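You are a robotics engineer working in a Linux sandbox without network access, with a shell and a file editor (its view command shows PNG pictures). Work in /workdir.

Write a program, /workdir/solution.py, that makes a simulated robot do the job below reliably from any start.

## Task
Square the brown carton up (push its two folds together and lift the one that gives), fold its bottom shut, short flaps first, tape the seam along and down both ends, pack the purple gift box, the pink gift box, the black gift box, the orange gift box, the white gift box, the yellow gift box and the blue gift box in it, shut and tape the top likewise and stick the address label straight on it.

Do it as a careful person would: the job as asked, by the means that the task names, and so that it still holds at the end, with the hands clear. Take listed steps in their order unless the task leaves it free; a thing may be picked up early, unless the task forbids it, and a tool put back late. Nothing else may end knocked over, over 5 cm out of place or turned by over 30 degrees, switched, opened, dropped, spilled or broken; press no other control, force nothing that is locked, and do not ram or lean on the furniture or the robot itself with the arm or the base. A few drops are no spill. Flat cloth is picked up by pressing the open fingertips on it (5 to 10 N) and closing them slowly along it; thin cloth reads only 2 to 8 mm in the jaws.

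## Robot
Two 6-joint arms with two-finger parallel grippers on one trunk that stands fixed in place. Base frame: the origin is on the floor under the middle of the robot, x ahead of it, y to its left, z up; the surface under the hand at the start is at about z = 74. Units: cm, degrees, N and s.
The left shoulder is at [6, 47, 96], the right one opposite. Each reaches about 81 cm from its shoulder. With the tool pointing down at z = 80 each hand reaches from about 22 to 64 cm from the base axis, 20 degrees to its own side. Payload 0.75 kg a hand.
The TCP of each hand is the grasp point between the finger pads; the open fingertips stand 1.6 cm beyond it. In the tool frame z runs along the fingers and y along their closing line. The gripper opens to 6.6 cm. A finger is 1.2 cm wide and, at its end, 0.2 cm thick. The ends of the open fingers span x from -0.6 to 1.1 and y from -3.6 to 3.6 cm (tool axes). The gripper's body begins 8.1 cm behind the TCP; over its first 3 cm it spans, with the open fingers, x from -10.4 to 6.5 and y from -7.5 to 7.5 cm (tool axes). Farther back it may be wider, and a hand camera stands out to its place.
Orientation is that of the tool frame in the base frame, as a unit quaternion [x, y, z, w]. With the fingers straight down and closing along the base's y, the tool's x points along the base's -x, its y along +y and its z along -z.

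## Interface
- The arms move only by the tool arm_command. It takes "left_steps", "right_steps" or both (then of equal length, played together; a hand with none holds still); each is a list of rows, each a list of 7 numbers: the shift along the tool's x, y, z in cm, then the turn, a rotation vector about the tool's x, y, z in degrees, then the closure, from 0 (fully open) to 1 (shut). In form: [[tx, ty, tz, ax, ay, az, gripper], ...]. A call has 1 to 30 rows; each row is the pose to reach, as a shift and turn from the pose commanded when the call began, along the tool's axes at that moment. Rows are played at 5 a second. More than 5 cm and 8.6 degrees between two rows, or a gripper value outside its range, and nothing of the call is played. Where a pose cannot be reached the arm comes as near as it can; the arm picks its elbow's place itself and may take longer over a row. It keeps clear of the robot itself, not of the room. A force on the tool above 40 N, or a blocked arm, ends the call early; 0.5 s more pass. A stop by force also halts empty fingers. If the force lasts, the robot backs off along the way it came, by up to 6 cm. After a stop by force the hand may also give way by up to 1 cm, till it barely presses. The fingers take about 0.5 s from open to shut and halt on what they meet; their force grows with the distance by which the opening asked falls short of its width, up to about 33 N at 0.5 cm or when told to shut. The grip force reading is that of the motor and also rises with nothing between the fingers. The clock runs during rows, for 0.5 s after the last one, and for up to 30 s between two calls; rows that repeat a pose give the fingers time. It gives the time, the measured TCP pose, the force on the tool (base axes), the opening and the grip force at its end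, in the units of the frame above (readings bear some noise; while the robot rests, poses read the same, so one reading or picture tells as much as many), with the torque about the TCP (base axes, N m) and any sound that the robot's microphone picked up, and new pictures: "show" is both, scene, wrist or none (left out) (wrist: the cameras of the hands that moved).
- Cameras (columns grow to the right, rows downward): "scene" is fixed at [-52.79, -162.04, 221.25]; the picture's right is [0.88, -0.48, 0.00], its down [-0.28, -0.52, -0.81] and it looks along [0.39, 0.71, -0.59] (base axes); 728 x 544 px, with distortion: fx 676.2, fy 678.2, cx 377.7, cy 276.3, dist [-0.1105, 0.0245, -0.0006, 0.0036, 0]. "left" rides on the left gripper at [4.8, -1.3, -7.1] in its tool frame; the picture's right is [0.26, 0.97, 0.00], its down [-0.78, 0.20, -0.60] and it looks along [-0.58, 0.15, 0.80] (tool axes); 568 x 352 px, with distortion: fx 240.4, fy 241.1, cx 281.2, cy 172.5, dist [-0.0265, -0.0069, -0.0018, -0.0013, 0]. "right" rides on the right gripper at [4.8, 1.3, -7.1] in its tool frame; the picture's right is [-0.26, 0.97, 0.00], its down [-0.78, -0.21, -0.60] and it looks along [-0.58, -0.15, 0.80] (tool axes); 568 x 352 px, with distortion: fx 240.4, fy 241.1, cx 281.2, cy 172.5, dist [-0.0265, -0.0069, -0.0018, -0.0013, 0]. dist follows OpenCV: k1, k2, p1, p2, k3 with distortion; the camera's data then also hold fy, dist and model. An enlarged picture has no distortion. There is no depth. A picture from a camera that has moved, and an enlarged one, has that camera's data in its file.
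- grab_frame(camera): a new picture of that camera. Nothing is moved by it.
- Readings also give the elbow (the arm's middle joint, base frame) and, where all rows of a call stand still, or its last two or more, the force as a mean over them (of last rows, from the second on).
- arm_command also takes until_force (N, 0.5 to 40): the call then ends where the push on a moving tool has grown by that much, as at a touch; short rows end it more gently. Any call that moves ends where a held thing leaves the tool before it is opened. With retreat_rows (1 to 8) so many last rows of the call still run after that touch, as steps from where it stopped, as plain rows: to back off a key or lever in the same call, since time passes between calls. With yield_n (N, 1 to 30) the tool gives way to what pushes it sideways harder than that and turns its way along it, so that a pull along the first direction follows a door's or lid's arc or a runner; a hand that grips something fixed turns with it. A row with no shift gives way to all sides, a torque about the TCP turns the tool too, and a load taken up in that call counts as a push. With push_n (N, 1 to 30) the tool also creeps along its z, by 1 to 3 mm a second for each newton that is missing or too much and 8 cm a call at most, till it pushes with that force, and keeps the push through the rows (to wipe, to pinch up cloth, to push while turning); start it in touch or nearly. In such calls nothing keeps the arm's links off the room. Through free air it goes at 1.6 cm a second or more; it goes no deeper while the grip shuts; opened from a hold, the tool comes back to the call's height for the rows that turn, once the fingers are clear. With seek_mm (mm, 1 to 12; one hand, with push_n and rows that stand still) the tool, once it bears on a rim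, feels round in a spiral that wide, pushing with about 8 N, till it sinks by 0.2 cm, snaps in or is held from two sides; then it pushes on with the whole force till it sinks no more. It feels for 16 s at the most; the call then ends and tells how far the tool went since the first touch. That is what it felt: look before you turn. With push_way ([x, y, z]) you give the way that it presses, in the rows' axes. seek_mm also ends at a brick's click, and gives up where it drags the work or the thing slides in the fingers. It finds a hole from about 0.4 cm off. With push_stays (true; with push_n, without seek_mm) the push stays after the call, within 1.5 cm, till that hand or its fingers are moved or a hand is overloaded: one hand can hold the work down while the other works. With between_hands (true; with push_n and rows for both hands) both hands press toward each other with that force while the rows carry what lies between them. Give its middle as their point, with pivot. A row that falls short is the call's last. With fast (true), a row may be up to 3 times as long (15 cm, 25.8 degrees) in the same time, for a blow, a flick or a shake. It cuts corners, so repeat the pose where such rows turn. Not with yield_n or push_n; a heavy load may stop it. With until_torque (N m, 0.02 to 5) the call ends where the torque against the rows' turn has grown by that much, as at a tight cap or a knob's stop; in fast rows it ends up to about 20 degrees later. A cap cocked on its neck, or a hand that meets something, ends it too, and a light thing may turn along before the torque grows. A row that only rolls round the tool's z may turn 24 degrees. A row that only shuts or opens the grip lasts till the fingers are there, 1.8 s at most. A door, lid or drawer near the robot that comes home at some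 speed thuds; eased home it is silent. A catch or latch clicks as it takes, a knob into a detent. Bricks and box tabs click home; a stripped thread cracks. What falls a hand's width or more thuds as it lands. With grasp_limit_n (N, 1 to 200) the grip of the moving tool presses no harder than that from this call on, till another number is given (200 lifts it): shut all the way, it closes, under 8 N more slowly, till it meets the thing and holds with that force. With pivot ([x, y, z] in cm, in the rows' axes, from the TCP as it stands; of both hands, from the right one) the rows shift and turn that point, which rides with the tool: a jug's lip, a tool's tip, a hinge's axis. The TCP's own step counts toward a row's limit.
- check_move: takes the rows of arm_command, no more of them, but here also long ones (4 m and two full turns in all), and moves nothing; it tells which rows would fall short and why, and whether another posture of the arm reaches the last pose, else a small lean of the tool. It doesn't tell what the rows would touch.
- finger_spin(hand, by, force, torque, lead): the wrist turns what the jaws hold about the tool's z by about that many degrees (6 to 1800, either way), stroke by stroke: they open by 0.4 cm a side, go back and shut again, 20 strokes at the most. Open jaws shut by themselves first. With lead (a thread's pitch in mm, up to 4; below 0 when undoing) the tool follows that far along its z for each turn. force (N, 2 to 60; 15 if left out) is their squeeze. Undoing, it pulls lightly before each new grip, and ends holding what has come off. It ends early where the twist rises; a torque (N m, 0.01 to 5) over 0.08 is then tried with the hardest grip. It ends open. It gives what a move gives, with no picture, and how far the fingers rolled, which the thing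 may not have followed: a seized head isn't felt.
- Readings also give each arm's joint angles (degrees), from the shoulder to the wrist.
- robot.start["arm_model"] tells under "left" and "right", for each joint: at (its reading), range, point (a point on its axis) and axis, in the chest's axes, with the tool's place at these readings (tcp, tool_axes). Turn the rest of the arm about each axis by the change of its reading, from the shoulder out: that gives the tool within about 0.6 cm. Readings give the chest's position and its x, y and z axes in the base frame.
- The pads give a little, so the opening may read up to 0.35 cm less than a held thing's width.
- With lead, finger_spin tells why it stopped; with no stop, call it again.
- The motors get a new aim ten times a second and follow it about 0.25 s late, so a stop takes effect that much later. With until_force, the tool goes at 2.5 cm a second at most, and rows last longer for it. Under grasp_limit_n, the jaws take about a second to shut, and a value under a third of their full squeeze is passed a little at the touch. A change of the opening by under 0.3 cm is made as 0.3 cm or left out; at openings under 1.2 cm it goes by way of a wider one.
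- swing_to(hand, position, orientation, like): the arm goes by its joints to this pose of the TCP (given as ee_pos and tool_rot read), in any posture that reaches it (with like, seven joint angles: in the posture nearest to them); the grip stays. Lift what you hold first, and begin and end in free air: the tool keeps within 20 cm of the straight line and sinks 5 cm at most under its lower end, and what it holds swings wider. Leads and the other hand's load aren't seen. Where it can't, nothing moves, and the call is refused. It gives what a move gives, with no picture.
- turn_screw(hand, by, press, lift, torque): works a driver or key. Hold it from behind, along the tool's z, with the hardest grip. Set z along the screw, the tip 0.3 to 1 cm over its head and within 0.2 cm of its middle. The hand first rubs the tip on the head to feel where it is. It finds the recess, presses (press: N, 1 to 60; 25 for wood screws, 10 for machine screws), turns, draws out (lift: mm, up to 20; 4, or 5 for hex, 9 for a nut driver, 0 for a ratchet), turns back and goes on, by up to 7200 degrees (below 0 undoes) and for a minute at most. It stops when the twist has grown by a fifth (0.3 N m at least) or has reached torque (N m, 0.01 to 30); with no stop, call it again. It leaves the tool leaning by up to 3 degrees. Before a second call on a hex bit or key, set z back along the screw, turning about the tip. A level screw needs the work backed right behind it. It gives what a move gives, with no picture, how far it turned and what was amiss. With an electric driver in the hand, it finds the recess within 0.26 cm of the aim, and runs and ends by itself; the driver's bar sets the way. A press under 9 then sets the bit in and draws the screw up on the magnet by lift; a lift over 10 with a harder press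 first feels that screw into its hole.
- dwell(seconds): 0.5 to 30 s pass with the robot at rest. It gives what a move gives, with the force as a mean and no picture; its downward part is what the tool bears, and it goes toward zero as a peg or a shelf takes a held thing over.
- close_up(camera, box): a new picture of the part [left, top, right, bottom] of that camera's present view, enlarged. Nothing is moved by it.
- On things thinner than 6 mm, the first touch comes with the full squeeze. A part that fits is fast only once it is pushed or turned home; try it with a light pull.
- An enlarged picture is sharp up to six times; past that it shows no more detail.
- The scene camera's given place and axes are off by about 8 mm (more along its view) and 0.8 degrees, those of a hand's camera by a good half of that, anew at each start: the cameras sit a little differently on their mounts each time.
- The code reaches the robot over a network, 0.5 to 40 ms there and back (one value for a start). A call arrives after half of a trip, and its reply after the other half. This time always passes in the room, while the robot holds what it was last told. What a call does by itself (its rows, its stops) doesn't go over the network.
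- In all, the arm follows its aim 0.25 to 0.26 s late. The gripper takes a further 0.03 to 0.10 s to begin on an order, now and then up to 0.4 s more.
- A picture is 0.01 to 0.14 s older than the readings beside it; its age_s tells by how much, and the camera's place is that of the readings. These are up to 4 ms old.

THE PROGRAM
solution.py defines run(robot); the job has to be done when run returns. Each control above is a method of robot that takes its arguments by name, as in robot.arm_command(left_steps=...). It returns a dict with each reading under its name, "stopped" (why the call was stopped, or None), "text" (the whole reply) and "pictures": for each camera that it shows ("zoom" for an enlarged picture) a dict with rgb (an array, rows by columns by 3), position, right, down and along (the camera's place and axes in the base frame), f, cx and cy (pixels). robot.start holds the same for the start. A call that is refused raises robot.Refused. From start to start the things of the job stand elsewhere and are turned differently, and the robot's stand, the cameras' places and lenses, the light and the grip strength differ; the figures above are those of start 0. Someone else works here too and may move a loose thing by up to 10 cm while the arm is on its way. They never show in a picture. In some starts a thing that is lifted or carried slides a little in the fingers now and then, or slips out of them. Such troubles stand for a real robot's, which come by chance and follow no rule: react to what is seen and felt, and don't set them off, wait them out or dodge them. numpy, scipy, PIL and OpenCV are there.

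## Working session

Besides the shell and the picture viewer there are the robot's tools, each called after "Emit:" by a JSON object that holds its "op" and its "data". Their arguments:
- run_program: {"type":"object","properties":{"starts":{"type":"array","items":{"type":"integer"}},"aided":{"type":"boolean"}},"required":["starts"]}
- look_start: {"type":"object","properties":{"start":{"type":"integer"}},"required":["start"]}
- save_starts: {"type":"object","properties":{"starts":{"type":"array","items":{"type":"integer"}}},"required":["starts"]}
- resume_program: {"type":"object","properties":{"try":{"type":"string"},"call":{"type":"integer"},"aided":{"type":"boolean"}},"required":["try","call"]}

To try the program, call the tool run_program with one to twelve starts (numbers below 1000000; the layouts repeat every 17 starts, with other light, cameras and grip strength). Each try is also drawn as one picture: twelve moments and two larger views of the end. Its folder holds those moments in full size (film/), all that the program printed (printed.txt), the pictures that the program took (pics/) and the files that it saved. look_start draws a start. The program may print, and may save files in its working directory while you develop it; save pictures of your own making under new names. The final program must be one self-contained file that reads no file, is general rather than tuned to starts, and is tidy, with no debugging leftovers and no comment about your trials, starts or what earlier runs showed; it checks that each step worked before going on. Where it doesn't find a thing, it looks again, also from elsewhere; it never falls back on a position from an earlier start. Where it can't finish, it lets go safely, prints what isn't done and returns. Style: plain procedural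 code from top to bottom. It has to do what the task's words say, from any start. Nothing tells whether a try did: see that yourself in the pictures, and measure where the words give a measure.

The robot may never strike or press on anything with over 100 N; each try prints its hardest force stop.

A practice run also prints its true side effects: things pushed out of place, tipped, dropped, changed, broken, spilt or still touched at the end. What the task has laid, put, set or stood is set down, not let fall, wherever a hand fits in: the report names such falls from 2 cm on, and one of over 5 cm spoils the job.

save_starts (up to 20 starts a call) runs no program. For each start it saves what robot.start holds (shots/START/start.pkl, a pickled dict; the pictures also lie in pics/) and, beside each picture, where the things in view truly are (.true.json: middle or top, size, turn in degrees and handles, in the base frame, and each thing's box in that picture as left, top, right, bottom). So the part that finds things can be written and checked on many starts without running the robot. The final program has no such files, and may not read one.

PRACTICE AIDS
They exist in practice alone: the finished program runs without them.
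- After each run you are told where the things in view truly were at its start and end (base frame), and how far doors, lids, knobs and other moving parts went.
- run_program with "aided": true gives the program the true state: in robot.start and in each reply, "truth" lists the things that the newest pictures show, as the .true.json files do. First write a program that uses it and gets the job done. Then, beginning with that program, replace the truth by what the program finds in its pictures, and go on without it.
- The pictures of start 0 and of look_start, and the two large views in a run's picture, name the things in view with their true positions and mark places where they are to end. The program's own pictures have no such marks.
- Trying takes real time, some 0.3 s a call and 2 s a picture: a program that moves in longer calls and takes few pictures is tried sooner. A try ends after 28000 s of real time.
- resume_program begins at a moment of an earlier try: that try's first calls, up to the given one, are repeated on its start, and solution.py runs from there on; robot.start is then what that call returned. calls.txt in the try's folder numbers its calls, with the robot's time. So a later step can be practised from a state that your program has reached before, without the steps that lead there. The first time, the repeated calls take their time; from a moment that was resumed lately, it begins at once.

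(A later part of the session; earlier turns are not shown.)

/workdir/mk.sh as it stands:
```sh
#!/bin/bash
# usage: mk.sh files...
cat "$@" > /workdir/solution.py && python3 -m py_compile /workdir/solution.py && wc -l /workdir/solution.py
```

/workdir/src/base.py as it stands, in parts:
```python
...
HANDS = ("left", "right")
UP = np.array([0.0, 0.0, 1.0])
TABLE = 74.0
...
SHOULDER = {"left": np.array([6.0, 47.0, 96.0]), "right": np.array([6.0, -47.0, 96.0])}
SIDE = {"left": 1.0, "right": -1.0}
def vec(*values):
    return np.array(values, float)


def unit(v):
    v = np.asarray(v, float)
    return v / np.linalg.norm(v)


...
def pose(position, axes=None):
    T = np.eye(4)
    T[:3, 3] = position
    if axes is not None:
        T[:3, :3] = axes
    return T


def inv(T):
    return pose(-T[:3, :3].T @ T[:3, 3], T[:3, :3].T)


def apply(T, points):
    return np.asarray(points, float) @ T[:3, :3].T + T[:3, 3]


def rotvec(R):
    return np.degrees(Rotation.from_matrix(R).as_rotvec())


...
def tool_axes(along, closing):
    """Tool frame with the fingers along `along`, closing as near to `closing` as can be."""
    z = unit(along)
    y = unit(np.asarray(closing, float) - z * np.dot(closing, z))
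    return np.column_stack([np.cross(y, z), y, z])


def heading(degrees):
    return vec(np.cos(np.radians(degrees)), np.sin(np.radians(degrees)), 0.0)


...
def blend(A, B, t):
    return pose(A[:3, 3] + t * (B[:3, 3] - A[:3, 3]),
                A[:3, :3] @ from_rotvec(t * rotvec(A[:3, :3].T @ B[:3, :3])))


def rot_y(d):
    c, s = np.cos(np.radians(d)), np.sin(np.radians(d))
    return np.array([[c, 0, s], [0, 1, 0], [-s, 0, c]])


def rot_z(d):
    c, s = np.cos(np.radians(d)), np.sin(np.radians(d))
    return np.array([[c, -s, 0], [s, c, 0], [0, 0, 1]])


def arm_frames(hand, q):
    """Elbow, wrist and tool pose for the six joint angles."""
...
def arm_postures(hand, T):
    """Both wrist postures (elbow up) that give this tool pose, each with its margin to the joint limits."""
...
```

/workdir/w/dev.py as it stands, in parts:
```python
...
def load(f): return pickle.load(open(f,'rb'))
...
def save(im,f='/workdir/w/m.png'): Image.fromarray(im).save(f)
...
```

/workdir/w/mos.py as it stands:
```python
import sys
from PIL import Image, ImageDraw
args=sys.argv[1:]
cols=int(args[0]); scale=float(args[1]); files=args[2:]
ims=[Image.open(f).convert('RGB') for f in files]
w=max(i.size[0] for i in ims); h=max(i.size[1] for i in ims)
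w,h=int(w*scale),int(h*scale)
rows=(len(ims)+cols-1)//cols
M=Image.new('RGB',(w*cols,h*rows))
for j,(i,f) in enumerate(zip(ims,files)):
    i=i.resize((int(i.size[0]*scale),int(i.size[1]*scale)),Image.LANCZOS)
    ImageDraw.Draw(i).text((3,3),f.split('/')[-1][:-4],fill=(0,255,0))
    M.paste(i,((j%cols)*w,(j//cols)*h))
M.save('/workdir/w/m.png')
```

```bash
cd /workdir && cat > src/motion1.py <<'E'

import pickle, os
from PIL import Image
np.set_printoptions(precision=2, suppress=True, linewidth=200)
S = {}
FRICTION = vec(0.12, 0.85, 0.37, 0.12, 0.16, 0.23)
SAG_GAIN = vec(0.0, 0.155, 0.08, 0.8, 0.4, 1.0)
SAG_BIAS = vec(0.0, 0.15, 0.0, 0.0, 0.0, 0.0)

def joint_lines(hand, q):
    elbow, wrist, T = arm_frames(hand, q)
    s = SIDE[hand]
    waist = rot_z(-s * q[0])
    fore = waist @ rot_y(q[1] + q[2])
    axes = np.array([-s * UP, waist[:, 1], waist[:, 1], -s * fore[:, 2], (fore @ rot_z(-s * q[3]))[:, 1], -s * T[:3, 2]])
    return axes, np.array([SHOULDER[hand], SHOULDER[hand], elbow, wrist, wrist, wrist]), T

def sag(hand, q):
    axes, points, T = joint_lines(hand, q)
    masses = [(0.8, points[1] + 0.7 * (points[2] - points[1]), 1), (0.75, points[2] + 0.6 * (points[3] - points[2]), 2), (0.9, apply(T, vec(-1, 0, -13)), 5)]
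    torque = np.zeros(6)
    for kg, centre, last in masses:
        torque[:last + 1] += (np.cross((centre - points) / 100, -9.81 * kg * UP) * axes).sum(1)[:last + 1]
    return SAG_BIAS + SAG_GAIN * torque

def read_pose(r, h):
    return pose(r[h + "_ee_pos"], Rotation.from_quat(r[h + "_tool_rot"]).as_matrix())

def joints(h):
    return np.delete(S["last"][h + "_joint angles"], 2)

def solve(h, T, near):
    P = arm_postures(h, T)
    if not P:
        raise ValueError("out of reach %s %s" % (h, T[:3, 3]))
    return min(P, key=lambda p: np.abs(p[0] - near).sum())

def begin(robot):
    S.update(robot=robot, last=robot.start, aim={h: read_pose(robot.start, h) for h in HANDS}, grip={h: 0.0 for h in HANDS}, n=0, log=[], slack={h: np.zeros(6) for h in HANDS}, trim={h: np.zeros(6) for h in HANDS}, offs={h: np.zeros(6) for h in HANDS})
    S["goal"] = {h: at(h) for h in HANDS}
    S["q"] = {h: joints(h) for h in HANDS}

def at(h):
    return read_pose(S["last"], h)

def note(r):
    S["n"] += 1
    if "left_ee_pos" in r: S["last"] = r
    return r

def show(h, tag=""):
    r = S["last"]; T = at(h); A = S["goal"][h]
    print(S["n"], tag, h[0], "pos", T[:3, 3].round(1), "off", T[:3, 3] - A[:3, 3], "rot", rotvec(T[:3, :3] @ A[:3, :3].T).round(1), "F", r[h + "_wrist_force"], "w", r[h + "_grip_width"], "q", joints(h).round().astype(int))

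def rows_for(h, poses, grips):
    I = inv(S["aim"][h])
    return [[float(v) for v in (*(I @ T)[:3, 3], *rotvec((I @ T)[:3, :3]), g)] for T, g in zip(poses, grips)]

def move(left=None, right=None, grip=None, cm=2.8, deg=6.0, hold=0, pivot=None, **kw):
    goals = {h: (g if isinstance(g, list) else [g]) for h, g in (("left", left), ("right", right)) if g is not None}
    tracks = {h: [] for h in goals}
    prev = {h: S["goal"][h] for h in goals}
    for k in range(max(len(g) for g in goals.values())):
        nxt = {h: g[min(k, len(g) - 1)] for h, g in goals.items()}
        n = max(int(np.ceil(max(np.linalg.norm(nxt[h][:3, 3] - prev[h][:3, 3]) / cm, np.linalg.norm(rotvec(prev[h][:3, :3].T @ nxt[h][:3, :3])) / deg, 1e-6) - 1e-9)) for h in goals)
        for h in goals:
            tracks[h] += [blend(prev[h], nxt[h], (i + 1) / n) for i in range(n)]
        prev = nxt
    plan = {}
    for h in goals:
        tracks[h] += [tracks[h][-1]] * hold
        if grip is not None:
            S["grip"][h] = grip.get(h, S["grip"][h]) if isinstance(grip, dict) else grip
        q, slack, plan[h] = S["q"][h], S["slack"][h], []
        worst = 99
        for T in tracks[h]:
            new, m = solve(h, T, q); worst = min(worst, m)
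            if np.abs(new - q).max() > 30: print("JUMP", h, q, new)
            slack = np.clip(slack + (new - q) / 0.15, -1, 1); q = new
            plan[h].append((T, q, slack, arm_frames(h, q - sag(h, q) + FRICTION * slack + S["trim"][h])[2]))
        if worst < 0: print("LIMIT", h, worst)
    total = len(next(iter(plan.values())))
    for i in range(0, total, 30):
        args = {h + "_steps": rows_for(h, [x[3] for x in t[i:i + 30]], [S["grip"][h]] * 30) for h, t in plan.items()}
        r = note(S["robot"].arm_command(**args, **kw))
        for h, t in plan.items():
            S["goal"][h], S["q"][h], S["slack"][h], S["aim"][h] = t[i:i + 30][-1]
        if r["stopped"]:
            print("STOP", S["n"], r["stopped"])
            for h in plan:
                S["aim"][h] = at(h); S["goal"][h] = at(h); S["q"][h] = joints(h); S["slack"][h] = np.zeros(6)
            break
    return r

def swing(h, T, like=None):
    q = solve(h, T, S["q"][h] if like is None else like)[0]
    slack = np.clip((q - joints(h)) / 0.5, -1, 1)
    qc = q - sag(h, q) + FRICTION * slack + S["trim"][h]
    A = arm_frames(h, qc)[2]
    r = note(S["robot"].swing_to(hand=h, position=[float(v) for v in A[:3, 3]], orientation=[float(v) for v in Rotation.from_matrix(A[:3, :3]).as_quat()], like=[float(v) for v in np.insert(qc, 2, 0.0)]))
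    S["goal"][h], S["q"][h], S["slack"][h], S["aim"][h] = T, q, slack, A
    if r["stopped"]: print("STOP", r["stopped"])
    return r

def grip(h, g, rows=3, **kw):
    S["grip"][h] = g
    r = note(S["robot"].arm_command(**{h + "_steps": [[0, 0, 0, 0, 0, 0, g]] * rows}, **kw))
    if r["stopped"]: print("STOP", r["stopped"])

def sh(h, d):
    return pose(S["goal"][h][:3, 3] + d, S["goal"][h][:3, :3])

def snap(cam, name=None, box=None):
    r = S["robot"].grab_frame(camera=cam) if box is None else S["robot"].close_up(camera=cam, box=[int(b) for b in box])
    note(r)
    p = next(iter(r["pictures"].values()))
    S["truth"] = r.get("truth")
    if name:
        Image.fromarray(p["rgb"]).save(name + ".png")
        pickle.dump(p | {"truth": r.get("truth"), "tools": {h: at(h) for h in HANDS}, "q": {h: joints(h) for h in HANDS}}, open(name + ".pkl", "wb"))
    return p

def project(p, X):
    d = np.atleast_2d(X) - p["position"]
    z = d @ p["along"]
    x, y = d @ p["right"] / z, d @ p["down"] / z
    if "dist" in p:
        k1, k2, p1, p2, k3 = p["dist"]
        r2 = x * x + y * y
        g = 1 + r2 * (k1 + r2 * (k2 + r2 * k3))
        x, y = x * g + 2 * p1 * x * y + p2 * (r2 + 2 * x * x), y * g + p1 * (r2 + 2 * y * y) + 2 * p2 * x * y
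    return np.column_stack([p["cx"] + p["f"] * x, p["cy"] + p.get("fy", p["f"]) * y])

def zoom(name, X, radius):
    p = S["robot"].start["pictures"]["scene"] if "scene" not in S else S["scene"]
    u, v = project(p, X)[0]
    r = radius * p["f"] / np.linalg.norm(X - p["position"])
    return snap("scene", name, [max(0, u - r * 1.33), max(0, v - r), min(727, u + r * 1.33), min(543, v + r)])

def truth(name, t=None):
    t = t or S.get("truth") or S["robot"].start["truth"]
    t = t["things"] if isinstance(t, dict) else t
    return next((x for x in t if x["name"] == name), None)

def down(p, yaw=0.0):
    return pose(p, tool_axes(-UP, heading(yaw + 90)))

def tip_pose(tip, along, closing):
    R = tool_axes(along, closing)
    return pose(np.asarray(tip) - R[:, 2] * 1.6 - R[:, 0] * 0.25, R)

def angles(X=None, radius=25):
    name = "s%03d" % (S["n"] + 1)
    if X is None: snap("scene", name)
    else: zoom(name, X, radius)
    t = S["truth"]; t = t["things"] if isinstance(t, dict) else t
    short = lambda s: "".join(w[0] for w in s.replace("brown carton", "").replace("bottom", "B").replace("top", "T").replace("flap", "").replace("wall", "W").replace("red tape", "").split()) or "C"
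    print("   ", S["n"], "; ".join("%s %s" % (short(x["name"]), "%d" % x["now"] if "now" in x else (x.get("centre", x.get("top")), x.get("yaw"), x.get("tilt"))) for x in sorted(t, key=lambda x: x["name"]) if "carton" in x["name"] or "tape" in x["name"]))
    return t

KEEP = ("aim", "grip", "n", "goal", "q", "slack", "trim", "offs")
def checkpoint(**extra):
    pickle.dump({k: S[k] for k in KEEP} | {"last": {k: v for k, v in S["last"].items() if k != "pictures"}, "scene": S.get("scene") or S["robot"].start["pictures"]["scene"], "extra": extra}, open("ck%d.pkl" % S["n"], "wb"))
    print("CHECKPOINT", S["n"])

def resume(robot, run, n):
    import glob
    c = pickle.load(open(glob.glob("/workdir/runs/%03d_*/ck%d.pkl" % (run, n))[0], "rb"))
    S.update(robot=robot, log=[], **{k: c[k] for k in KEEP + ("last", "scene")})
    return c["extra"]

def quiet():
    print(" " * 1500)
E
cat > w/e3.py <<'E'

def run(robot):
    begin(robot)
    ins = truth("brown carton inside")
    u = heading(ins["yaw"] + 180); v = heading(ins["yaw"] + 90)
    o = vec(*ins["top"][:2], TABLE) + v * 4.45
    P = lambda a, b, c: o + a * u + b * v + c * UP
    dl = unit(-UP - 0.2 * u); dr = unit(-UP + 0.3 * u)
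    L = lambda a, c: tip_pose(P(a, 0, c), dl, v)
    R = lambda a, c, d=dr: tip_pose(P(a, 0, c), d, -v)
    move(left=L(13.0, 12), right=R(-30.5, 12), grip=0.5); show("left"); show("right")
    move(left=L(13.0, 2), right=R(-30.5, 2)); show("left"); show("right")
    move(left=L(13.0, -0.2), right=R(-30.5, -0.2), cm=0.5); show("left"); show("right")
    zl = at("left")[2, 3] - S["goal"]["left"][2, 3] - 0.2; zr = at("right")[2, 3] - S["goal"]["right"][2, 3] - 0.2
    move(left=L(13.0, zl + 0.15), right=R(-30.5, zr + 0.4), cm=0.5); show("left"); show("right")
    move(left=sh("left", -u * 1.2), right=sh("right", u * 2.3), cm=0.5); show("left"); show("right"); angles()
    checkpoint(o=o, u=u, v=v)
    A0 = S["goal"]["right"].copy()
    for seg in ([4, 8, 12, 16, 20], [25, 30, 35, 40, 45], [55, 65, 75, 85, 90]):
        move(right=[pose(A0[:3, 3] + u * (16 - 16 * np.cos(np.radians(a)) + min(a / 10, 0.8)) + UP * 15 * np.sin(np.radians(a)), A0[:3, :3]) for a in seg], cm=1)
        show("left"); show("right"); angles()
    checkpoint(o=o, u=u, v=v)
    move(right=sh("right", -u * 12), cm=1); angles()
    note(robot.dwell(seconds=10)); angles()
    quiet()
E
./mk.sh src/base.py src/motion1.py w/e3.py; cat > lp.sh <<'E'
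#!/bin/bash
d=$(ls -d /workdir/runs/* | tail -1); echo $d; cut -c1-${1:-260} $d/printed.txt | grep -v '^ *$'
E
chmod +x lp.sh
```

```text
311 /workdir/solution.py
```

Emit:
{"op": "run_program", "data": {"starts": [13], "aided": true}}

```text
start 13: the program ran to its end; ended at 33 s after 16 calls; force stops 0; side effects: none; picture: runs/007_start13/film.png
truly, at the start (base frame, cm): brown carton middle [35.3, 12.4, 74.2], turned -95.0 degrees; purple gift box middle [32.6, 39.8, 75.9], turned -39.0 degrees; brown carton inside top [30.8, 12.8, 82.8], turned -95.0 degrees; pink gift box middle [49.6, 48.6, 75.9], turned 112.0 degrees; black gift box middle [41.4, 31.1, 75.9], turned -146.0 degrees; orange gift box middle [26.4, 31.0, 75.9], turned -63.0 degrees; white gift box middle [37.0, -37.5, 75.9], turned 162.0 degrees; yellow gift box middle [53.9, -1.4, 75.9], turned -42.0 degrees; blue gift box middle [61.2, -40.1, 75.9], turned -97.0 degrees; address label middle [54.3, 33.0, 81.5], turned -81.0 degrees; brown carton back wall middle [33.9, -4.5, 75.2], turned to 178.0 degrees (shut 90.0, open 0.0); brown carton back top flap middle [43.3, -5.3, 75.2], turned to 0.0 degrees (shut 90.0, open 0.0); brown carton back bottom flap middle [24.6, -3.7, 75.2], turned to 0.0 degrees (shut 90.0, open 0.0); label feeder middle [56.8, 33.4, 77.7], turned -81.0 degrees; brown carton left wall middle [35.6, 15.9, 74.9], turned to 2.0 degrees (shut 90.0, open 0.0); red tape gun middle [39.9, -24.3, 76.9], turned -6.0 degrees
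truly, at the end (base frame, cm): brown carton middle [35.3, 12.4, 74.2], turned -95.0 degrees; purple gift box middle [32.6, 39.8, 75.9], turned -39.0 degrees; brown carton inside top [30.8, 12.8, 82.8], turned -95.0 degrees; pink gift box middle [49.6, 48.6, 75.9], turned 112.0 degrees; black gift box middle [41.4, 31.1, 75.9], turned -146.0 degrees; orange gift box middle [26.4, 31.0, 75.9], turned -63.0 degrees; white gift box middle [37.0, -37.5, 75.9], turned 162.0 degrees; yellow gift box middle [53.9, -1.4, 75.9], turned -42.0 degrees; blue gift box middle [61.2, -40.1, 75.9], turned -97.0 degrees; address label middle [54.3, 33.0, 81.5], turned -81.0 degrees; brown carton left wall middle [35.6, 15.9, 74.9], turned to 2.0 degrees (shut 90.0, open 0.0); brown carton left top flap middle [44.5, 15.2, 74.9], turned to 0.0 degrees (shut 90.0, open 0.0); brown carton left bottom flap middle [26.6, 16.7, 74.9], turned to 0.0 degrees (shut 90.0, open 0.0); brown carton front top flap middle [44.6, 11.7, 74.2], turned to 0.0 degrees (shut 90.0, open 0.0); brown carton front bottom flap middle [25.9, 13.2, 74.2], turned to 0.0 degrees (shut 90.0, open 0.0); brown carton back wall middle [33.9, -4.5, 75.2], turned to 178.0 degrees (shut 90.0, open 0.0)
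truly, parts that move: brown carton back wall turns from 90 (shut) to 0 (open) degrees: 178 at the start, 178 to 178 on the way, 178 at the end; brown carton back top flap turns from 90 (shut) to 0 (open) degrees: 0 at the start, 0 to 0 on the way, 0 at the end; brown carton back bottom flap turns from 90 (shut) to 0 (open) degrees: 0 at the start, 0 to 0 on the way, 0 at the end; brown carton left wall turns from 90 (shut) to 0 (open) degrees: 2 at the start, 2 to 2 on the way, 2 at the end; brown carton left top flap turns from 90 (shut) to 0 (open) degrees: 0 at the start, 0 to 0 on the way, 0 at the end; brown carton left bottom flap turns from 90 (shut) to 0 (open) degrees: 0 at the start, 0 to 0 on the way, 0 at the end; brown carton front top flap turns from 90 (shut) to 0 (open) degrees: 0 at the start, 0 to 0 on the way, 0 at the end; brown carton front bottom flap turns from 90 (shut) to 0 (open) degrees: 0 at the start, 0 to 0 on the way, 0 at the end
, None); lB 0; lT 0; lW 2
9  l pos [36.8 23.9 77.1] off [ 0.51 -0.35  0.78] rot [-0.7 -1.2 -0.2] F [-2.2, 1.9, 1.8] w 3.3 q [ 32  25 118  19  32 -79]
9  r pos [ 33.3 -10.3  88.1] off [0.07 0.15 0.86] rot [ 1.1 -0.7 -0.2] F [-2.5, -3.1, -1.8] w 3.3 q [ 49  18 103  14  45 -45]
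    10 C ([35.3, 12.4, 74.2], -95.0, 0); bW 178; fB 0; fT 0; i ([30.8, 12.8, 82.8], -95.0, None); lB 0; lT 0; lW 2
11  l pos [36.8 23.9 77. ] off [ 0.53 -0.38  0.75] rot [-0.6 -1.1 -0.2] F [-2.2, 1.1, 2.2] w 3.3 q [ 32  25 118  19  32 -79]
11  r pos [34.4  1.  93.2] off [0.14 0.14 1.54] rot [ 1.  -0.8 -0.2] F [-5.5, -7.8, -0.9] w 3.3 q [ 57  32  70   9  62 -31]
    12 C ([35.3, 12.4, 74.2], -95.0, 0); bW 178; fB 0; fT 0; i ([30.8, 12.8, 82.8], -95.0, None); lB 0; lT 0; lW 2
CHECKPOINT 12
    14 C ([35.3, 12.4, 74.2], -95.0, 0); bW 178; fB 0; fT 0; i ([30.8, 12.8, 82.8], -95.0, None); lB 0; lT 0; lW 2
    16 C ([35.3, 12.4, 74.2], -95.0, 0); bW 178; fB 0; fT 0; i ([30.8, 12.8, 82.8], -95.0, None); lB 0; lT 0; lW 2
```

```bash
cd /workdir; ./lp.sh
```

```text
/workdir/runs/007_start13
1  l pos [36.5 25.3 88.4] off [ 0.13 -0.14  0.74] rot [-0.5 -1.  -0. ] F [1.0, -1.0, 3.3] w 3.3 q [ 30   9 116  13  50 -73]
1  r pos [ 32.7 -17.8  88.3] off [0.15 0.38 0.66] rot [ 1.1 -0.8 -0.2] F [4.5, 5.1, -1.3] w 3.3 q [ 42   9 117  17  42 -55]
2  l pos [36.7 25.1 78.4] off [ 0.35 -0.32  0.78] rot [-0.6 -1.  -0. ] F [1.2, -0.4, 2.6] w 3.3 q [ 30  22 119  18  34 -80]
2  r pos [ 32.9 -17.8  78.7] off [0.37 0.4  1.07] rot [ 1.3 -0.9  0.3] F [1.4, 2.0, 1.5] w 3.3 q [ 41  22 121  28  26 -68]
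3  l pos [36.6 25.2 76.1] off [ 0.24 -0.25  0.72] rot [-0.4 -0.7 -0.1] F [-0.5, 0.7, 2.9] w 3.3 q [ 30  26 119  20  31 -82]
3  r pos [ 32.9 -17.9  76.3] off [0.31 0.3  0.86] rot [ 0.9 -0.5 -0.1] F [-1.4, -0.6, 3.4] w 3.3 q [ 41  26 121  31  23 -72]
4  l pos [36.6 25.3 76.7] off [ 0.21 -0.17  0.43] rot [-0.2 -0.6 -0.2] F [3.8, -2.3, -5.5] w 3.3 q [ 30  25 120  19  32 -81]
4  r pos [ 32.8 -18.   77.3] off [0.23 0.23 0.61] rot [ 0.7 -0.3  0. ] F [2.4, 2.9, -4.9] w 3.3 q [ 41  24 121  29  25 -69]
5  l pos [36.7 24.  77. ] off [ 0.41 -0.23  0.75] rot [-0.4 -1.1 -0. ] F [-4.9, 3.5, 1.5] w 3.3 q [ 32  25 118  19  32 -79]
5  r pos [ 33.1 -15.6  77.6] off [0.33 0.35 0.94] rot [ 1.5 -0.8  0.1] F [-3.8, -3.9, 1.2] w 3.3 q [ 44  26 117  27  25 -65]
    6 C ([35.3, 12.4, 74.2], -95.0, 0); bT 0; bW 178; i ([30.8, 12.8, 82.8], -95.0, None); lB 0; lT 0; lW 2; g ([39.9, -24.3, 76.9], -6.0, 0)
CHECKPOINT 6
7  l pos [36.8 23.9 77.1] off [ 0.48 -0.32  0.78] rot [-0.4 -1.1 -0.2] F [-3.2, 2.5, 1.6] w 3.3 q [ 32  25 118  19  32 -79]
7  r pos [ 33.1 -13.9  82.5] off [0.2  0.22 0.72] rot [ 0.6 -0.7 -0.1] F [-1.5, -1.7, -3.9] w 3.3 q [ 46  20 113  19  34 -54]
    8 C ([35.3, 12.4, 74.2], -95.0, 0); bB 0; bW 178; fT 0; i ([30.8, 12.8, 82.8], -95.0, None); lB 0; lT 0; lW 2
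9  l pos [36.8 23.9 77.1] off [ 0.51 -0.35  0.78] rot [-0.7 -1.2 -0.2] F [-2.2, 1.9, 1.8] w 3.3 q [ 32  25 118  19  32 -79]
9  r pos [ 33.3 -10.3  88.1] off [0.07 0.15 0.86] rot [ 1.1 -0.7 -0.2] F [-2.5, -3.1, -1.8] w 3.3 q [ 49  18 103  14  45 -45]
    10 C ([35.3, 12.4, 74.2], -95.0, 0); bW 178; fB 0; fT 0; i ([30.8, 12.8, 82.8], -95.0, None); lB 0; lT 0; lW 2
11  l pos [36.8 23.9 77. ] off [ 0.53 -0.38  0.75] rot [-0.6 -1.1 -0.2] F [-2.2, 1.1, 2.2] w 3.3 q [ 32  25 118  19  32 -79]
11  r pos [34.4  1.  93.2] off [0.14 0.14 1.54] rot [ 1.  -0.8 -0.2] F [-5.5, -7.8, -0.9] w 3.3 q [ 57  32  70   9  62 -31]
    12 C ([35.3, 12.4, 74.2], -95.0, 0); bW 178; fB 0; fT 0; i ([30.8, 12.8, 82.8], -95.0, None); lB 0; lT 0; lW 2
CHECKPOINT 12
    14 C ([35.3, 12.4, 74.2], -95.0, 0); bW 178; fB 0; fT 0; i ([30.8, 12.8, 82.8], -95.0, None); lB 0; lT 0; lW 2
    16 C ([35.3, 12.4, 74.2], -95.0, 0); bW 178; fB 0; fT 0; i ([30.8, 12.8, 82.8], -95.0, None); lB 0; lT 0; lW 2
```

```bash
cd /workdir && python3 - <<'E'
s=open('w/e3.py').read()
s=s.replace('''    move(left=L(13.0, 12), right=R(-30.5, 12), grip=0.5); show("left"); show("right")
''','''    swing("left", L(13.0, 12)); swing("right", R(-30.5, 12)); show("left"); show("right"); S["grip"] = {"left": .5, "right": .5}
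''')
open('w/e3.py','w').write(s)
E
./mk.sh src/base.py src/motion1.py w/e3.py
```

```text
311 /workdir/solution.py
```

Emit:
{"op": "run_program", "data": {"starts": [13], "aided": true}}

```text
start 13: the program ran to its end; ended at 31 s after 17 calls; force stops 2, the hardest at 46 N; side effects: none; picture: runs/008_start13/film.png
truly, at the start (base frame, cm): brown carton middle [35.3, 12.4, 74.2], turned -95.0 degrees; purple gift box middle [32.6, 39.8, 75.9], turned -39.0 degrees; brown carton inside top [30.8, 12.8, 82.8], turned -95.0 degrees; pink gift box middle [49.6, 48.6, 75.9], turned 112.0 degrees; black gift box middle [41.4, 31.1, 75.9], turned -146.0 degrees; orange gift box middle [26.4, 31.0, 75.9], turned -63.0 degrees; white gift box middle [37.0, -37.5, 75.9], turned 162.0 degrees; yellow gift box middle [53.9, -1.4, 75.9], turned -42.0 degrees; blue gift box middle [61.2, -40.1, 75.9], turned -97.0 degrees; address label middle [54.3, 33.0, 81.5], turned -81.0 degrees; brown carton back wall middle [33.9, -4.5, 75.2], turned to 178.0 degrees (shut 90.0, open 0.0); brown carton back top flap middle [43.3, -5.3, 75.2], turned to 0.0 degrees (shut 90.0, open 0.0); brown carton back bottom flap middle [24.6, -3.7, 75.2], turned to 0.0 degrees (shut 90.0, open 0.0); label feeder middle [56.8, 33.4, 77.7], turned -81.0 degrees; brown carton left wall middle [35.6, 15.9, 74.9], turned to 2.0 degrees (shut 90.0, open 0.0); red tape gun middle [39.9, -24.3, 76.9], turned -6.0 degrees
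truly, at the end (base frame, cm): brown carton middle [36.7, 14.7, 74.2], turned -94.0 degrees; purple gift box middle [32.6, 39.8, 75.9], turned -39.0 degrees; brown carton inside top [32.2, 15.0, 82.8], turned -94.0 degrees; pink gift box middle [49.6, 48.6, 75.9], turned 112.0 degrees; black gift box middle [42.3, 32.0, 75.9], turned -143.0 degrees; orange gift box middle [26.4, 31.0, 75.9], turned -63.0 degrees; yellow gift box middle [53.9, -1.4, 75.9], turned -42.0 degrees; blue gift box middle [61.2, -40.1, 75.9], turned -97.0 degrees; address label middle [54.3, 33.0, 81.5], turned -81.0 degrees; brown carton left wall middle [36.9, 18.2, 74.9], turned to 2.0 degrees (shut 90.0, open 0.0); brown carton left top flap middle [45.9, 17.6, 74.8], turned to 0.2 degrees (shut 90.0, open 0.0); brown carton left bottom flap middle [27.9, 18.8, 74.8], turned to 0.2 degrees (shut 90.0, open 0.0); red tape gun middle [39.9, -24.3, 76.9], turned -6.0 degrees; brown carton front top flap middle [46.0, 14.1, 74.2], turned to 0.0 degrees (shut 90.0, open 0.0); brown carton front bottom flap middle [27.3, 15.3, 74.2], turned to 0.2 degrees (shut 90.0, open 0.0); label feeder middle [56.8, 33.4, 77.7], turned -81.0 degrees
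truly, parts that move: brown carton back wall turns from 90 (shut) to 0 (open) degrees: 178 at the start, 177.9 to 178 on the way, 177.9 at the end; brown carton back top flap turns from 90 (shut) to 0 (open) degrees: 0 at the start, 0 to 0 on the way, 0 at the end; brown carton back bottom flap turns from 90 (shut) to 0 (open) degrees: 0 at the start, 0 to 0 on the way, 0 at the end; brown carton left wall turns from 90 (shut) to 0 (open) degrees: 2 at the start, 2 to 2.1 on the way, 2 at the end; brown carton left top flap turns from 90 (shut) to 0 (open) degrees: 0 at the start, 0 to 0.2 on the way, 0.2 at the end; brown carton left bottom flap turns from 90 (shut) to 0 (open) degrees: 0 at the start, 0 to 0.2 on the way, 0.2 at the end; brown carton front top flap turns from 90 (shut) to 0 (open) degrees: 0 at the start, 0 to 0.2 on the way, 0 at the end; brown carton front bottom flap turns from 90 (shut) to 0 (open) degrees: 0 at the start, 0 to 0.2 on the way, 0.2 at the end
] w 3.3 q [ 44  20 110  12  42 -51]
    11 C ([36.0, 13.7, 76.3], -94.0, 10); bW 178; fT 0; i ([31.7, 15.5, 84.9], -94.0, None); lB 0; lT 0; lW 2; g ([39.9, -24.3, 76.9], -6.0, 0)
STOP 12 stopped in row 9 (right hand): the force on the tool passed its limit at 46 N (the readings are from after the stop); the commanded pose is now the measured one
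12  l pos [37.5 27.2 75.7] off [ 1.21  2.94 -0.16] rot [ 2.3 -0.4 -0. ] F [-0.8, 3.3, 5.2] w 3.28 q [ 28  27 119  16  32 -80]
12  r pos [ 35.  -13.7  86.2] off [0. 0. 0.] rot [0. 0. 0.] F [3.3, 2.5, 0.7] w 3.3 q [ 46  20 103  10  48 -47]
    13 C ([36.7, 15.2, 77.2], -94.0, 15); bW 177; fB 0; fT 0; i ([32.4, 17.7, 85.6], -94.0, None); lB 0; lT 0; lW 2
CHECKPOINT 13
    15 C ([36.7, 14.7, 74.2], -94.0, 0); fB 0; fT 0; i ([32.2, 15.0, 82.8], -94.0, None); lB 0; lT 0; lW 2; g ([39.9, -24.3, 76.9], -6.0, 0)
    17 C ([36.7, 14.7, 74.2], -94.0, 0); fB 0; fT 0; i ([32.2, 15.0, 82.8], -94.0, None); lB 0; lT 0; lW 2; g ([39.9, -24.3, 76.9], -6.0, 0)
```

```bash
cd /workdir; ./lp.sh | head -20
```

```text
/workdir/runs/008_start13
2  l pos [36.3 25.4 87.6] off [-0.06 -0.02  0.03] rot [ 0.2  0.2 -0.1] F [0.5, -0.5, 2.8] w 6.6 q [ 30  10 116  13  51 -73]
2  r pos [ 32.5 -18.1  87.5] off [-0.04  0.05 -0.09] rot [-0.3  0.1 -0.1] F [5.3, 3.9, -1.5] w 6.6 q [ 42  10 117  17  42 -55]
3  l pos [36.3 25.4 77.9] off [-0.04 -0.02  0.29] rot [-0.2 -0.3 -0.2] F [1.0, -0.4, 1.3] w 3.3 q [ 30  23 120  19  34 -81]
3  r pos [ 32.6 -18.2  77.9] off [0.02 0.   0.3 ] rot [ 0.3 -0.2  0.2] F [0.7, 0.1, 2.8] w 3.3 q [ 42  23 121  27  26 -68]
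4  l pos [36.2 25.5 75.7] off [-0.13  0.08  0.27] rot [ 0.   0.1 -0.1] F [-4.2, 3.5, 9.0] w 3.28 q [ 30  26 120  20  31 -82]
4  r pos [ 32.5 -18.3  75.7] off [-0.06 -0.14  0.34] rot [ 0.1 -0.   0.2] F [-2.2, -4.7, 9.0] w 3.32 q [ 41  26 121  31  23 -71]
5  l pos [36.  25.6 75.7] off [-0.32  0.14 -0.11] rot [ 0.2  0.5 -0.3] F [-0.1, -0.1, -3.1] w 3.32 q [ 30  26 120  20  31 -82]
5  r pos [ 32.5 -18.3  76. ] off [-0.03 -0.14 -0.19] rot [-0.   0.  -0.2] F [2.8, 2.4, -4.5] w 3.3 q [ 41  26 121  30  23 -70]
6  l pos [36.4 25.1 75.7] off [ 0.15  0.82 -0.12] rot [ 0.8  0.1 -0.3] F [-3.8, 14.3, 2.3] w 3.3 q [ 31  27 119  19  32 -80]
6  r pos [ 32.7 -17.   75.8] off [-0.02 -1.07 -0.37] rot [-1.1  0.6  0.7] F [-5.5, -16.8, 4.0] w 3.3 q [ 43  28 118  26  26 -65]
    7 C ([35.4, 12.8, 74.2], -95.0, 0); bW 178; fT 0; i ([30.9, 13.2, 82.9], -95.0, None); lB 0; lT 0; lW 2; g ([39.9, -24.3, 76.9], -6.0, 0)
CHECKPOINT 7
8  l pos [36.7 25.6 75.7] off [ 0.46  1.31 -0.15] rot [ 1.1 -0.1 -0.9] F [-2.6, 21.1, 6.0] w 3.3 q [ 30  27 118  18  32 -81]
8  r pos [ 33.1 -16.2  79.9] off [ 0.17 -2.1  -1.38] rot [-3.  1.  1.] F [-3.2, -24.6, -3.4] w 3.28 q [ 44  23 114  17  34 -56]
    9 C ([35.7, 13.3, 75.4], -95.0, 6); bW 178; fT 0; i ([31.3, 14.6, 84.0], -95.0, None); lB 0; lT 0; lW 2; g ([39.9, -24.3, 76.9], -6.0, 0)
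STOP 10 stopped in row 8 (right hand): the force on the tool passed its limit at 42 N (the readings are from after the stop); the commanded pose is now the measured one
10  l pos [36.9 25.8 75.7] off [ 0.59  1.58 -0.13] rot [ 1.4 -0.1 -0.6] F [-1.2, 0.1, 6.3] w 3.32 q [ 30  27 118  17  32 -80]
10  r pos [ 34.  -15.7  83.2] off [0. 0. 0.] rot [0. 0. 0.] F [0.5, -0.2, 0.4] w 3.3 q [ 44  20 110  12  42 -51]
    11 C ([36.0, 13.7, 76.3], -94.0, 10); bW 178; fT 0; i ([31.7, 15.5, 84.9], -94.0, None); lB 0; lT 0; lW 2; g ([39.9, -24.3, 76.9], -6.0, 0)
```

```bash
cd /workdir && cat > w/e5.py <<'E'

def run(robot):
    begin(robot)
    ins = truth("brown carton inside")
    u = heading(ins["yaw"] + 180); v = heading(ins["yaw"] + 90)
    o = vec(*ins["top"][:2], TABLE) + v * 4.45
    P = lambda a, b, c: o + a * u + b * v + c * UP
    swing("left", down(vec(25, 50, 110))); swing("right", down(vec(25, -60, 115)))
    zoom("fold_r", P(-29, -9, 1), 6); zoom("fold_l", P(12, -9, 1), 6); zoom("slot", P(-5, -9, 1), 6); zoom("mid", P(-12, -11, 1), 6)
    quiet()
E
./mk.sh src/base.py src/motion1.py w/e5.py
```

```text
296 /workdir/solution.py
```

Emit:
{"op": "run_program", "data": {"starts": [6], "aided": true}}

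```text
start 6: the program crashed; ended at 0 s after 0 calls; force stops 0; side effects: none; picture: runs/009_start6/film.png
truly, at the start (base frame, cm): purple gift box middle [32.7, 23.0, 75.9], turned -93.0 degrees; pink gift box middle [33.0, 36.4, 75.9], turned -125.0 degrees; black gift box middle [45.3, 20.3, 75.9], turned -109.0 degrees; orange gift box middle [41.0, 36.2, 75.9], turned 102.0 degrees; white gift box middle [66.3, -52.6, 75.9], turned 94.0 degrees; yellow gift box middle [50.9, -59.0, 75.9], turned -167.0 degrees; blue gift box middle [47.9, -50.2, 75.9], turned 120.0 degrees; address label middle [56.2, 26.0, 81.5], turned -90.0 degrees; brown carton left bottom flap middle [35.7, 6.0, 74.9], turned to 0.0 degrees (shut 90.0, open 0.0); brown carton right wall middle [44.7, -18.0, 74.5], turned to 2.0 degrees (shut 90.0, open 0.0); brown carton back wall middle [44.7, -14.5, 75.2], turned to 178.0 degrees (shut 90.0, open 0.0); brown carton right bottom flap middle [35.7, -18.0, 74.5], turned to -0.0 degrees (shut 90.0, open 0.0); brown carton front bottom flap middle [35.3, 2.5, 74.2], turned to 0.0 degrees (shut 90.0, open 0.0); brown carton back bottom flap middle [35.3, -14.5, 75.2], turned to 0.0 degrees (shut 90.0, open 0.0); red tape gun middle [45.6, -37.6, 76.9], turned 2.0 degrees; brown carton left wall middle [44.7, 6.0, 74.9], turned to 2.0 degrees (shut 90.0, open 0.0)
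truly, at the end (base frame, cm): purple gift box middle [32.7, 23.0, 75.9], turned -93.0 degrees; pink gift box middle [33.0, 36.4, 75.9], turned -125.0 degrees; black gift box middle [45.3, 20.3, 75.9], turned -109.0 degrees; orange gift box middle [41.0, 36.2, 75.9], turned 102.0 degrees; white gift box middle [66.3, -52.6, 75.9], turned 94.0 degrees; yellow gift box middle [50.9, -59.0, 75.9], turned -167.0 degrees; blue gift box middle [47.9, -50.2, 75.9], turned 120.0 degrees; address label middle [56.2, 26.0, 81.5], turned -90.0 degrees; brown carton left bottom flap middle [35.7, 6.0, 74.9], turned to 0.0 degrees (shut 90.0, open 0.0); brown carton right wall middle [44.7, -18.0, 74.5], turned to 2.0 degrees (shut 90.0, open 0.0); brown carton back wall middle [44.7, -14.5, 75.2], turned to 178.0 degrees (shut 90.0, open 0.0); brown carton right bottom flap middle [35.7, -18.0, 74.5], turned to -0.0 degrees (shut 90.0, open 0.0); brown carton front bottom flap middle [35.3, 2.5, 74.2], turned to 0.0 degrees (shut 90.0, open 0.0); brown carton back bottom flap middle [35.3, -14.5, 75.2], turned to 0.0 degrees (shut 90.0, open 0.0); red tape gun middle [45.6, -37.6, 76.9], turned 2.0 degrees; brown carton left wall middle [44.7, 6.0, 74.9], turned to 2.0 degrees (shut 90.0, open 0.0)
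truly, parts that move: brown carton left bottom flap turns from 90 (shut) to 0 (open) degrees: 0 at the start, 0 to 0 on the way, 0 at the end; brown carton right wall turns from 90 (shut) to 0 (open) degrees: 2 at the start, 2 to 2 on the way, 2 at the end; brown carton back wall turns from 90 (shut) to 0 (open) degrees: 178 at the start, 178 to 178 on the way, 178 at the end; brown carton right bottom flap turns from 90 (shut) to 0 (open) degrees: -0 at the start, -0 to -0 on the way, -0 at the end; brown carton front bottom flap turns from 90 (shut) to 0 (open) degrees: 0 at the start, 0 to 0 on the way, 0 at the end; brown carton back bottom flap turns from 90 (shut) to 0 (open) degrees: 0 at the start, 0 to 0 on the way, 0 at the end; brown carton left wall turns from 90 (shut) to 0 (open) degrees: 2 at the start, 2 to 2 on the way, 2 at the end
Traceback (most recent call last):
  File "solution.py", line 291, in run
    u = heading(ins["yaw"] + 180); v = heading(ins["yaw"] + 90)
                ~~~^^^^^^^
TypeError: 'NoneType' object is not subscriptable
```

```bash
cd /workdir; ./lp.sh | head -20; cd $(ls -d runs/* | tail -1); python3 ../../w/mos.py 2 0.9 fold_r.png fold_l.png slot.png mid.png
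```

```text
/workdir/runs/009_start6
Traceback (most recent call last):
  File "solution.py", line 291, in run
    u = heading(ins["yaw"] + 180); v = heading(ins["yaw"] + 90)
                ~~~^^^^^^^
TypeError: 'NoneType' object is not subscriptableTraceback (most recent call last):
  File "/workdir/runs/009_start6/../../w/mos.py", line 5, in <module>
    ims=[Image.open(f).convert('RGB') for f in files]
         ~~~~~~~~~~^^^
    fp = builtins.open(filename, "rb")
FileNotFoundError: [Errno 2] No such file or directory: 'fold_r.png'
```

```bash
cd /workdir && cat >> src/motion1.py <<'E'

def flat_frame():
    b = truth("brown carton back wall") or truth("brown carton left wall")
    v = -unit(b["axis"]); u = np.cross(UP, v)
    o = vec(*b["centre"][:2], TABLE) + (17 * u if "back" in b["name"] else -3.5 * u)
    return o, u, v
E
python3 - <<'E'
s=open('/workdir/w/e5.py').read()
s=s.replace('''    ins = truth("brown carton inside")
    u = heading(ins["yaw"] + 180); v = heading(ins["yaw"] + 90)
    o = vec(*ins["top"][:2], TABLE) + v * 4.45
''','''    o, u, v = flat_frame()
''')
open('/workdir/w/e5.py','w').write(s)
E
./mk.sh src/base.py src/motion1.py w/e5.py
```

```text
300 /workdir/solution.py
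```

Emit:
{"op": "run_program", "data": {"starts": [6], "aided": true}}

```text
start 6: the program ran to its end; ended at 5 s after 6 calls; force stops 0; side effects: none; picture: runs/010_start6/film.png
truly, at the start (base frame, cm): purple gift box middle [32.7, 23.0, 75.9], turned -93.0 degrees; pink gift box middle [33.0, 36.4, 75.9], turned -125.0 degrees; black gift box middle [45.3, 20.3, 75.9], turned -109.0 degrees; orange gift box middle [41.0, 36.2, 75.9], turned 102.0 degrees; white gift box middle [66.3, -52.6, 75.9], turned 94.0 degrees; yellow gift box middle [50.9, -59.0, 75.9], turned -167.0 degrees; blue gift box middle [47.9, -50.2, 75.9], turned 120.0 degrees; address label middle [56.2, 26.0, 81.5], turned -90.0 degrees; brown carton left bottom flap middle [35.7, 6.0, 74.9], turned to 0.0 degrees (shut 90.0, open 0.0); brown carton right wall middle [44.7, -18.0, 74.5], turned to 2.0 degrees (shut 90.0, open 0.0); brown carton back wall middle [44.7, -14.5, 75.2], turned to 178.0 degrees (shut 90.0, open 0.0); brown carton right bottom flap middle [35.7, -18.0, 74.5], turned to -0.0 degrees (shut 90.0, open 0.0); brown carton front bottom flap middle [35.3, 2.5, 74.2], turned to 0.0 degrees (shut 90.0, open 0.0); brown carton back bottom flap middle [35.3, -14.5, 75.2], turned to 0.0 degrees (shut 90.0, open 0.0); red tape gun middle [45.6, -37.6, 76.9], turned 2.0 degrees; brown carton left wall middle [44.7, 6.0, 74.9], turned to 2.0 degrees (shut 90.0, open 0.0)
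truly, at the end (base frame, cm): brown carton middle [44.7, 2.5, 74.2], turned -90.0 degrees; purple gift box middle [32.7, 23.0, 75.9], turned -93.0 degrees; brown carton inside top [40.2, 2.5, 82.8], turned -90.0 degrees; pink gift box middle [33.0, 36.4, 75.9], turned -125.0 degrees; black gift box middle [45.3, 20.3, 75.9], turned -109.0 degrees; orange gift box middle [41.0, 36.2, 75.9], turned 102.0 degrees; white gift box middle [66.3, -52.6, 75.9], turned 94.0 degrees; yellow gift box middle [50.9, -59.0, 75.9], turned -167.0 degrees; blue gift box middle [47.9, -50.2, 75.9], turned 120.0 degrees; address label middle [56.2, 26.0, 81.5], turned -90.0 degrees; red spring middle [36.7, -67.0, 75.0], turned -90.0 degrees; red spring middle [36.7, -72.2, 75.0], turned -20.0 degrees
truly, parts that move: brown carton left bottom flap turns from 90 (shut) to 0 (open) degrees: 0 at the start, 0 to 0 on the way, 0 at the end; brown carton right wall turns from 90 (shut) to 0 (open) degrees: 2 at the start, 2 to 2 on the way, 2 at the end; brown carton back wall turns from 90 (shut) to 0 (open) degrees: 178 at the start, 178 to 178 on the way, 178 at the end; brown carton right bottom flap turns from 90 (shut) to 0 (open) degrees: -0 at the start, -0 to -0 on the way, -0 at the end; brown carton front bottom flap turns from 90 (shut) to 0 (open) degrees: 0 at the start, 0 to 0 on the way, 0 at the end; brown carton back bottom flap turns from 90 (shut) to 0 (open) degrees: 0 at the start, 0 to 0 on the way, 0 at the end; brown carton left wall turns from 90 (shut) to 0 (open) degrees: 2 at the start, 2 to 2 on the way, 2 at the end; brown carton right top flap turns from 90 (shut) to 0 (open) degrees: -0 at the start, -0 to -0 on the way, -0 at the end
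```

```bash
cd /workdir; cd $(ls -d runs/* | tail -1); python3 ../../w/mos.py 2 0.9 fold_r.png fold_l.png slot.png mid.png
```

```text
(no output)
```

View /workdir/w/m.png

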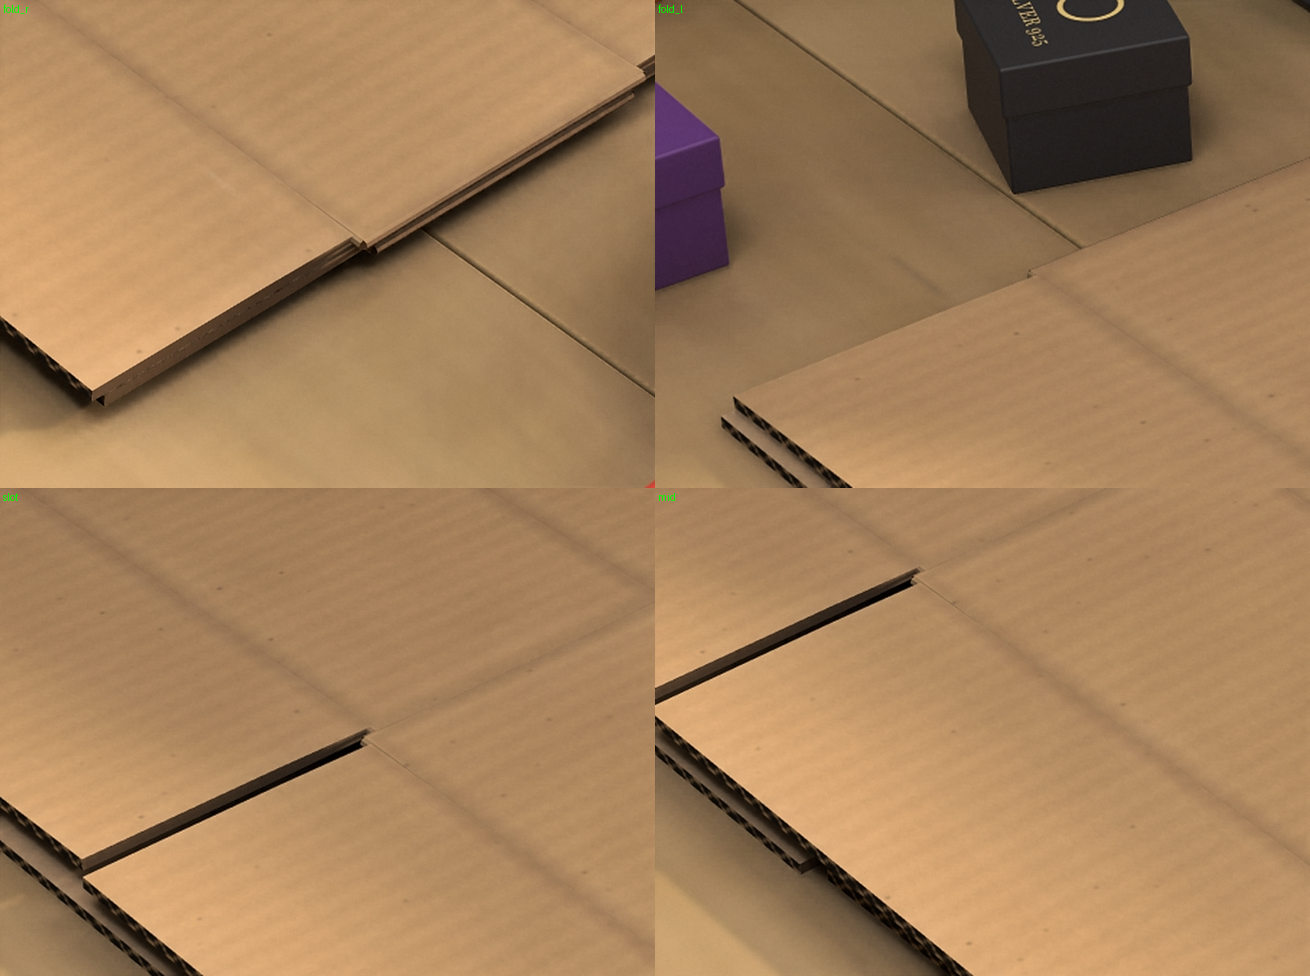

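```bash
cd /workdir && cat > w/e3.py <<'E'

def run(robot):
    begin(robot)
    o, u, v = flat_frame()
    P = lambda a, b, c: o + a * u + b * v + c * UP
    first = True
    for tl, tr, mode in [(24, 24, "v"), (35, 35, "v"), (30, 30, "u"), (40, 40, "u")]:
        dl = -UP * np.cos(np.radians(tl)) - u * np.sin(np.radians(tl)); dr = -UP * np.cos(np.radians(tr)) + u * np.sin(np.radians(tr))
        L = lambda a, c: tip_pose(P(a, 0, c), dl, v if mode == "v" else u)
        R = lambda a, c: tip_pose(P(a, 0, c), dr, -v if mode == "v" else u)
        swing("left", L(13.0, 8)); swing("right", R(-30.5, 8)); g = .6 if mode == "v" else 1; S["grip"] = {"left": g, "right": g}
        move(left=L(13.0, 2), right=R(-30.5, 2))
        move(left=L(13.0, -0.3), right=R(-30.5, -0.3), cm=0.5); show("left"); show("right")
        zl = at("left")[2, 3] - S["goal"]["left"][2, 3] - 0.3; zr = at("right")[2, 3] - S["goal"]["right"][2, 3] - 0.3
        move(left=L(13.0, zl + 0.15), right=R(-30.5, zr + 0.6), cm=0.5)
        move(left=sh("left", -u * 2.2), right=sh("right", u * 2.7), cm=0.5); show("left"); show("right")
        checkpoint(o=o, u=u, v=v)
        move(right=sh("right", UP * 3), cm=0.5); show("left"); show("right"); angles()
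        move(right=sh("right", -UP * 3), cm=0.5)
        move(left=sh("left", u * 2.2), right=sh("right", -u * 2.7), cm=0.5)
        move(left=sh("left", UP * 8), right=sh("right", UP * 8)); angles()
        o, u, v = flat_frame()
    quiet()
E
./mk.sh src/base.py src/motion1.py w/e3.py
```

```text
315 /workdir/solution.py
```

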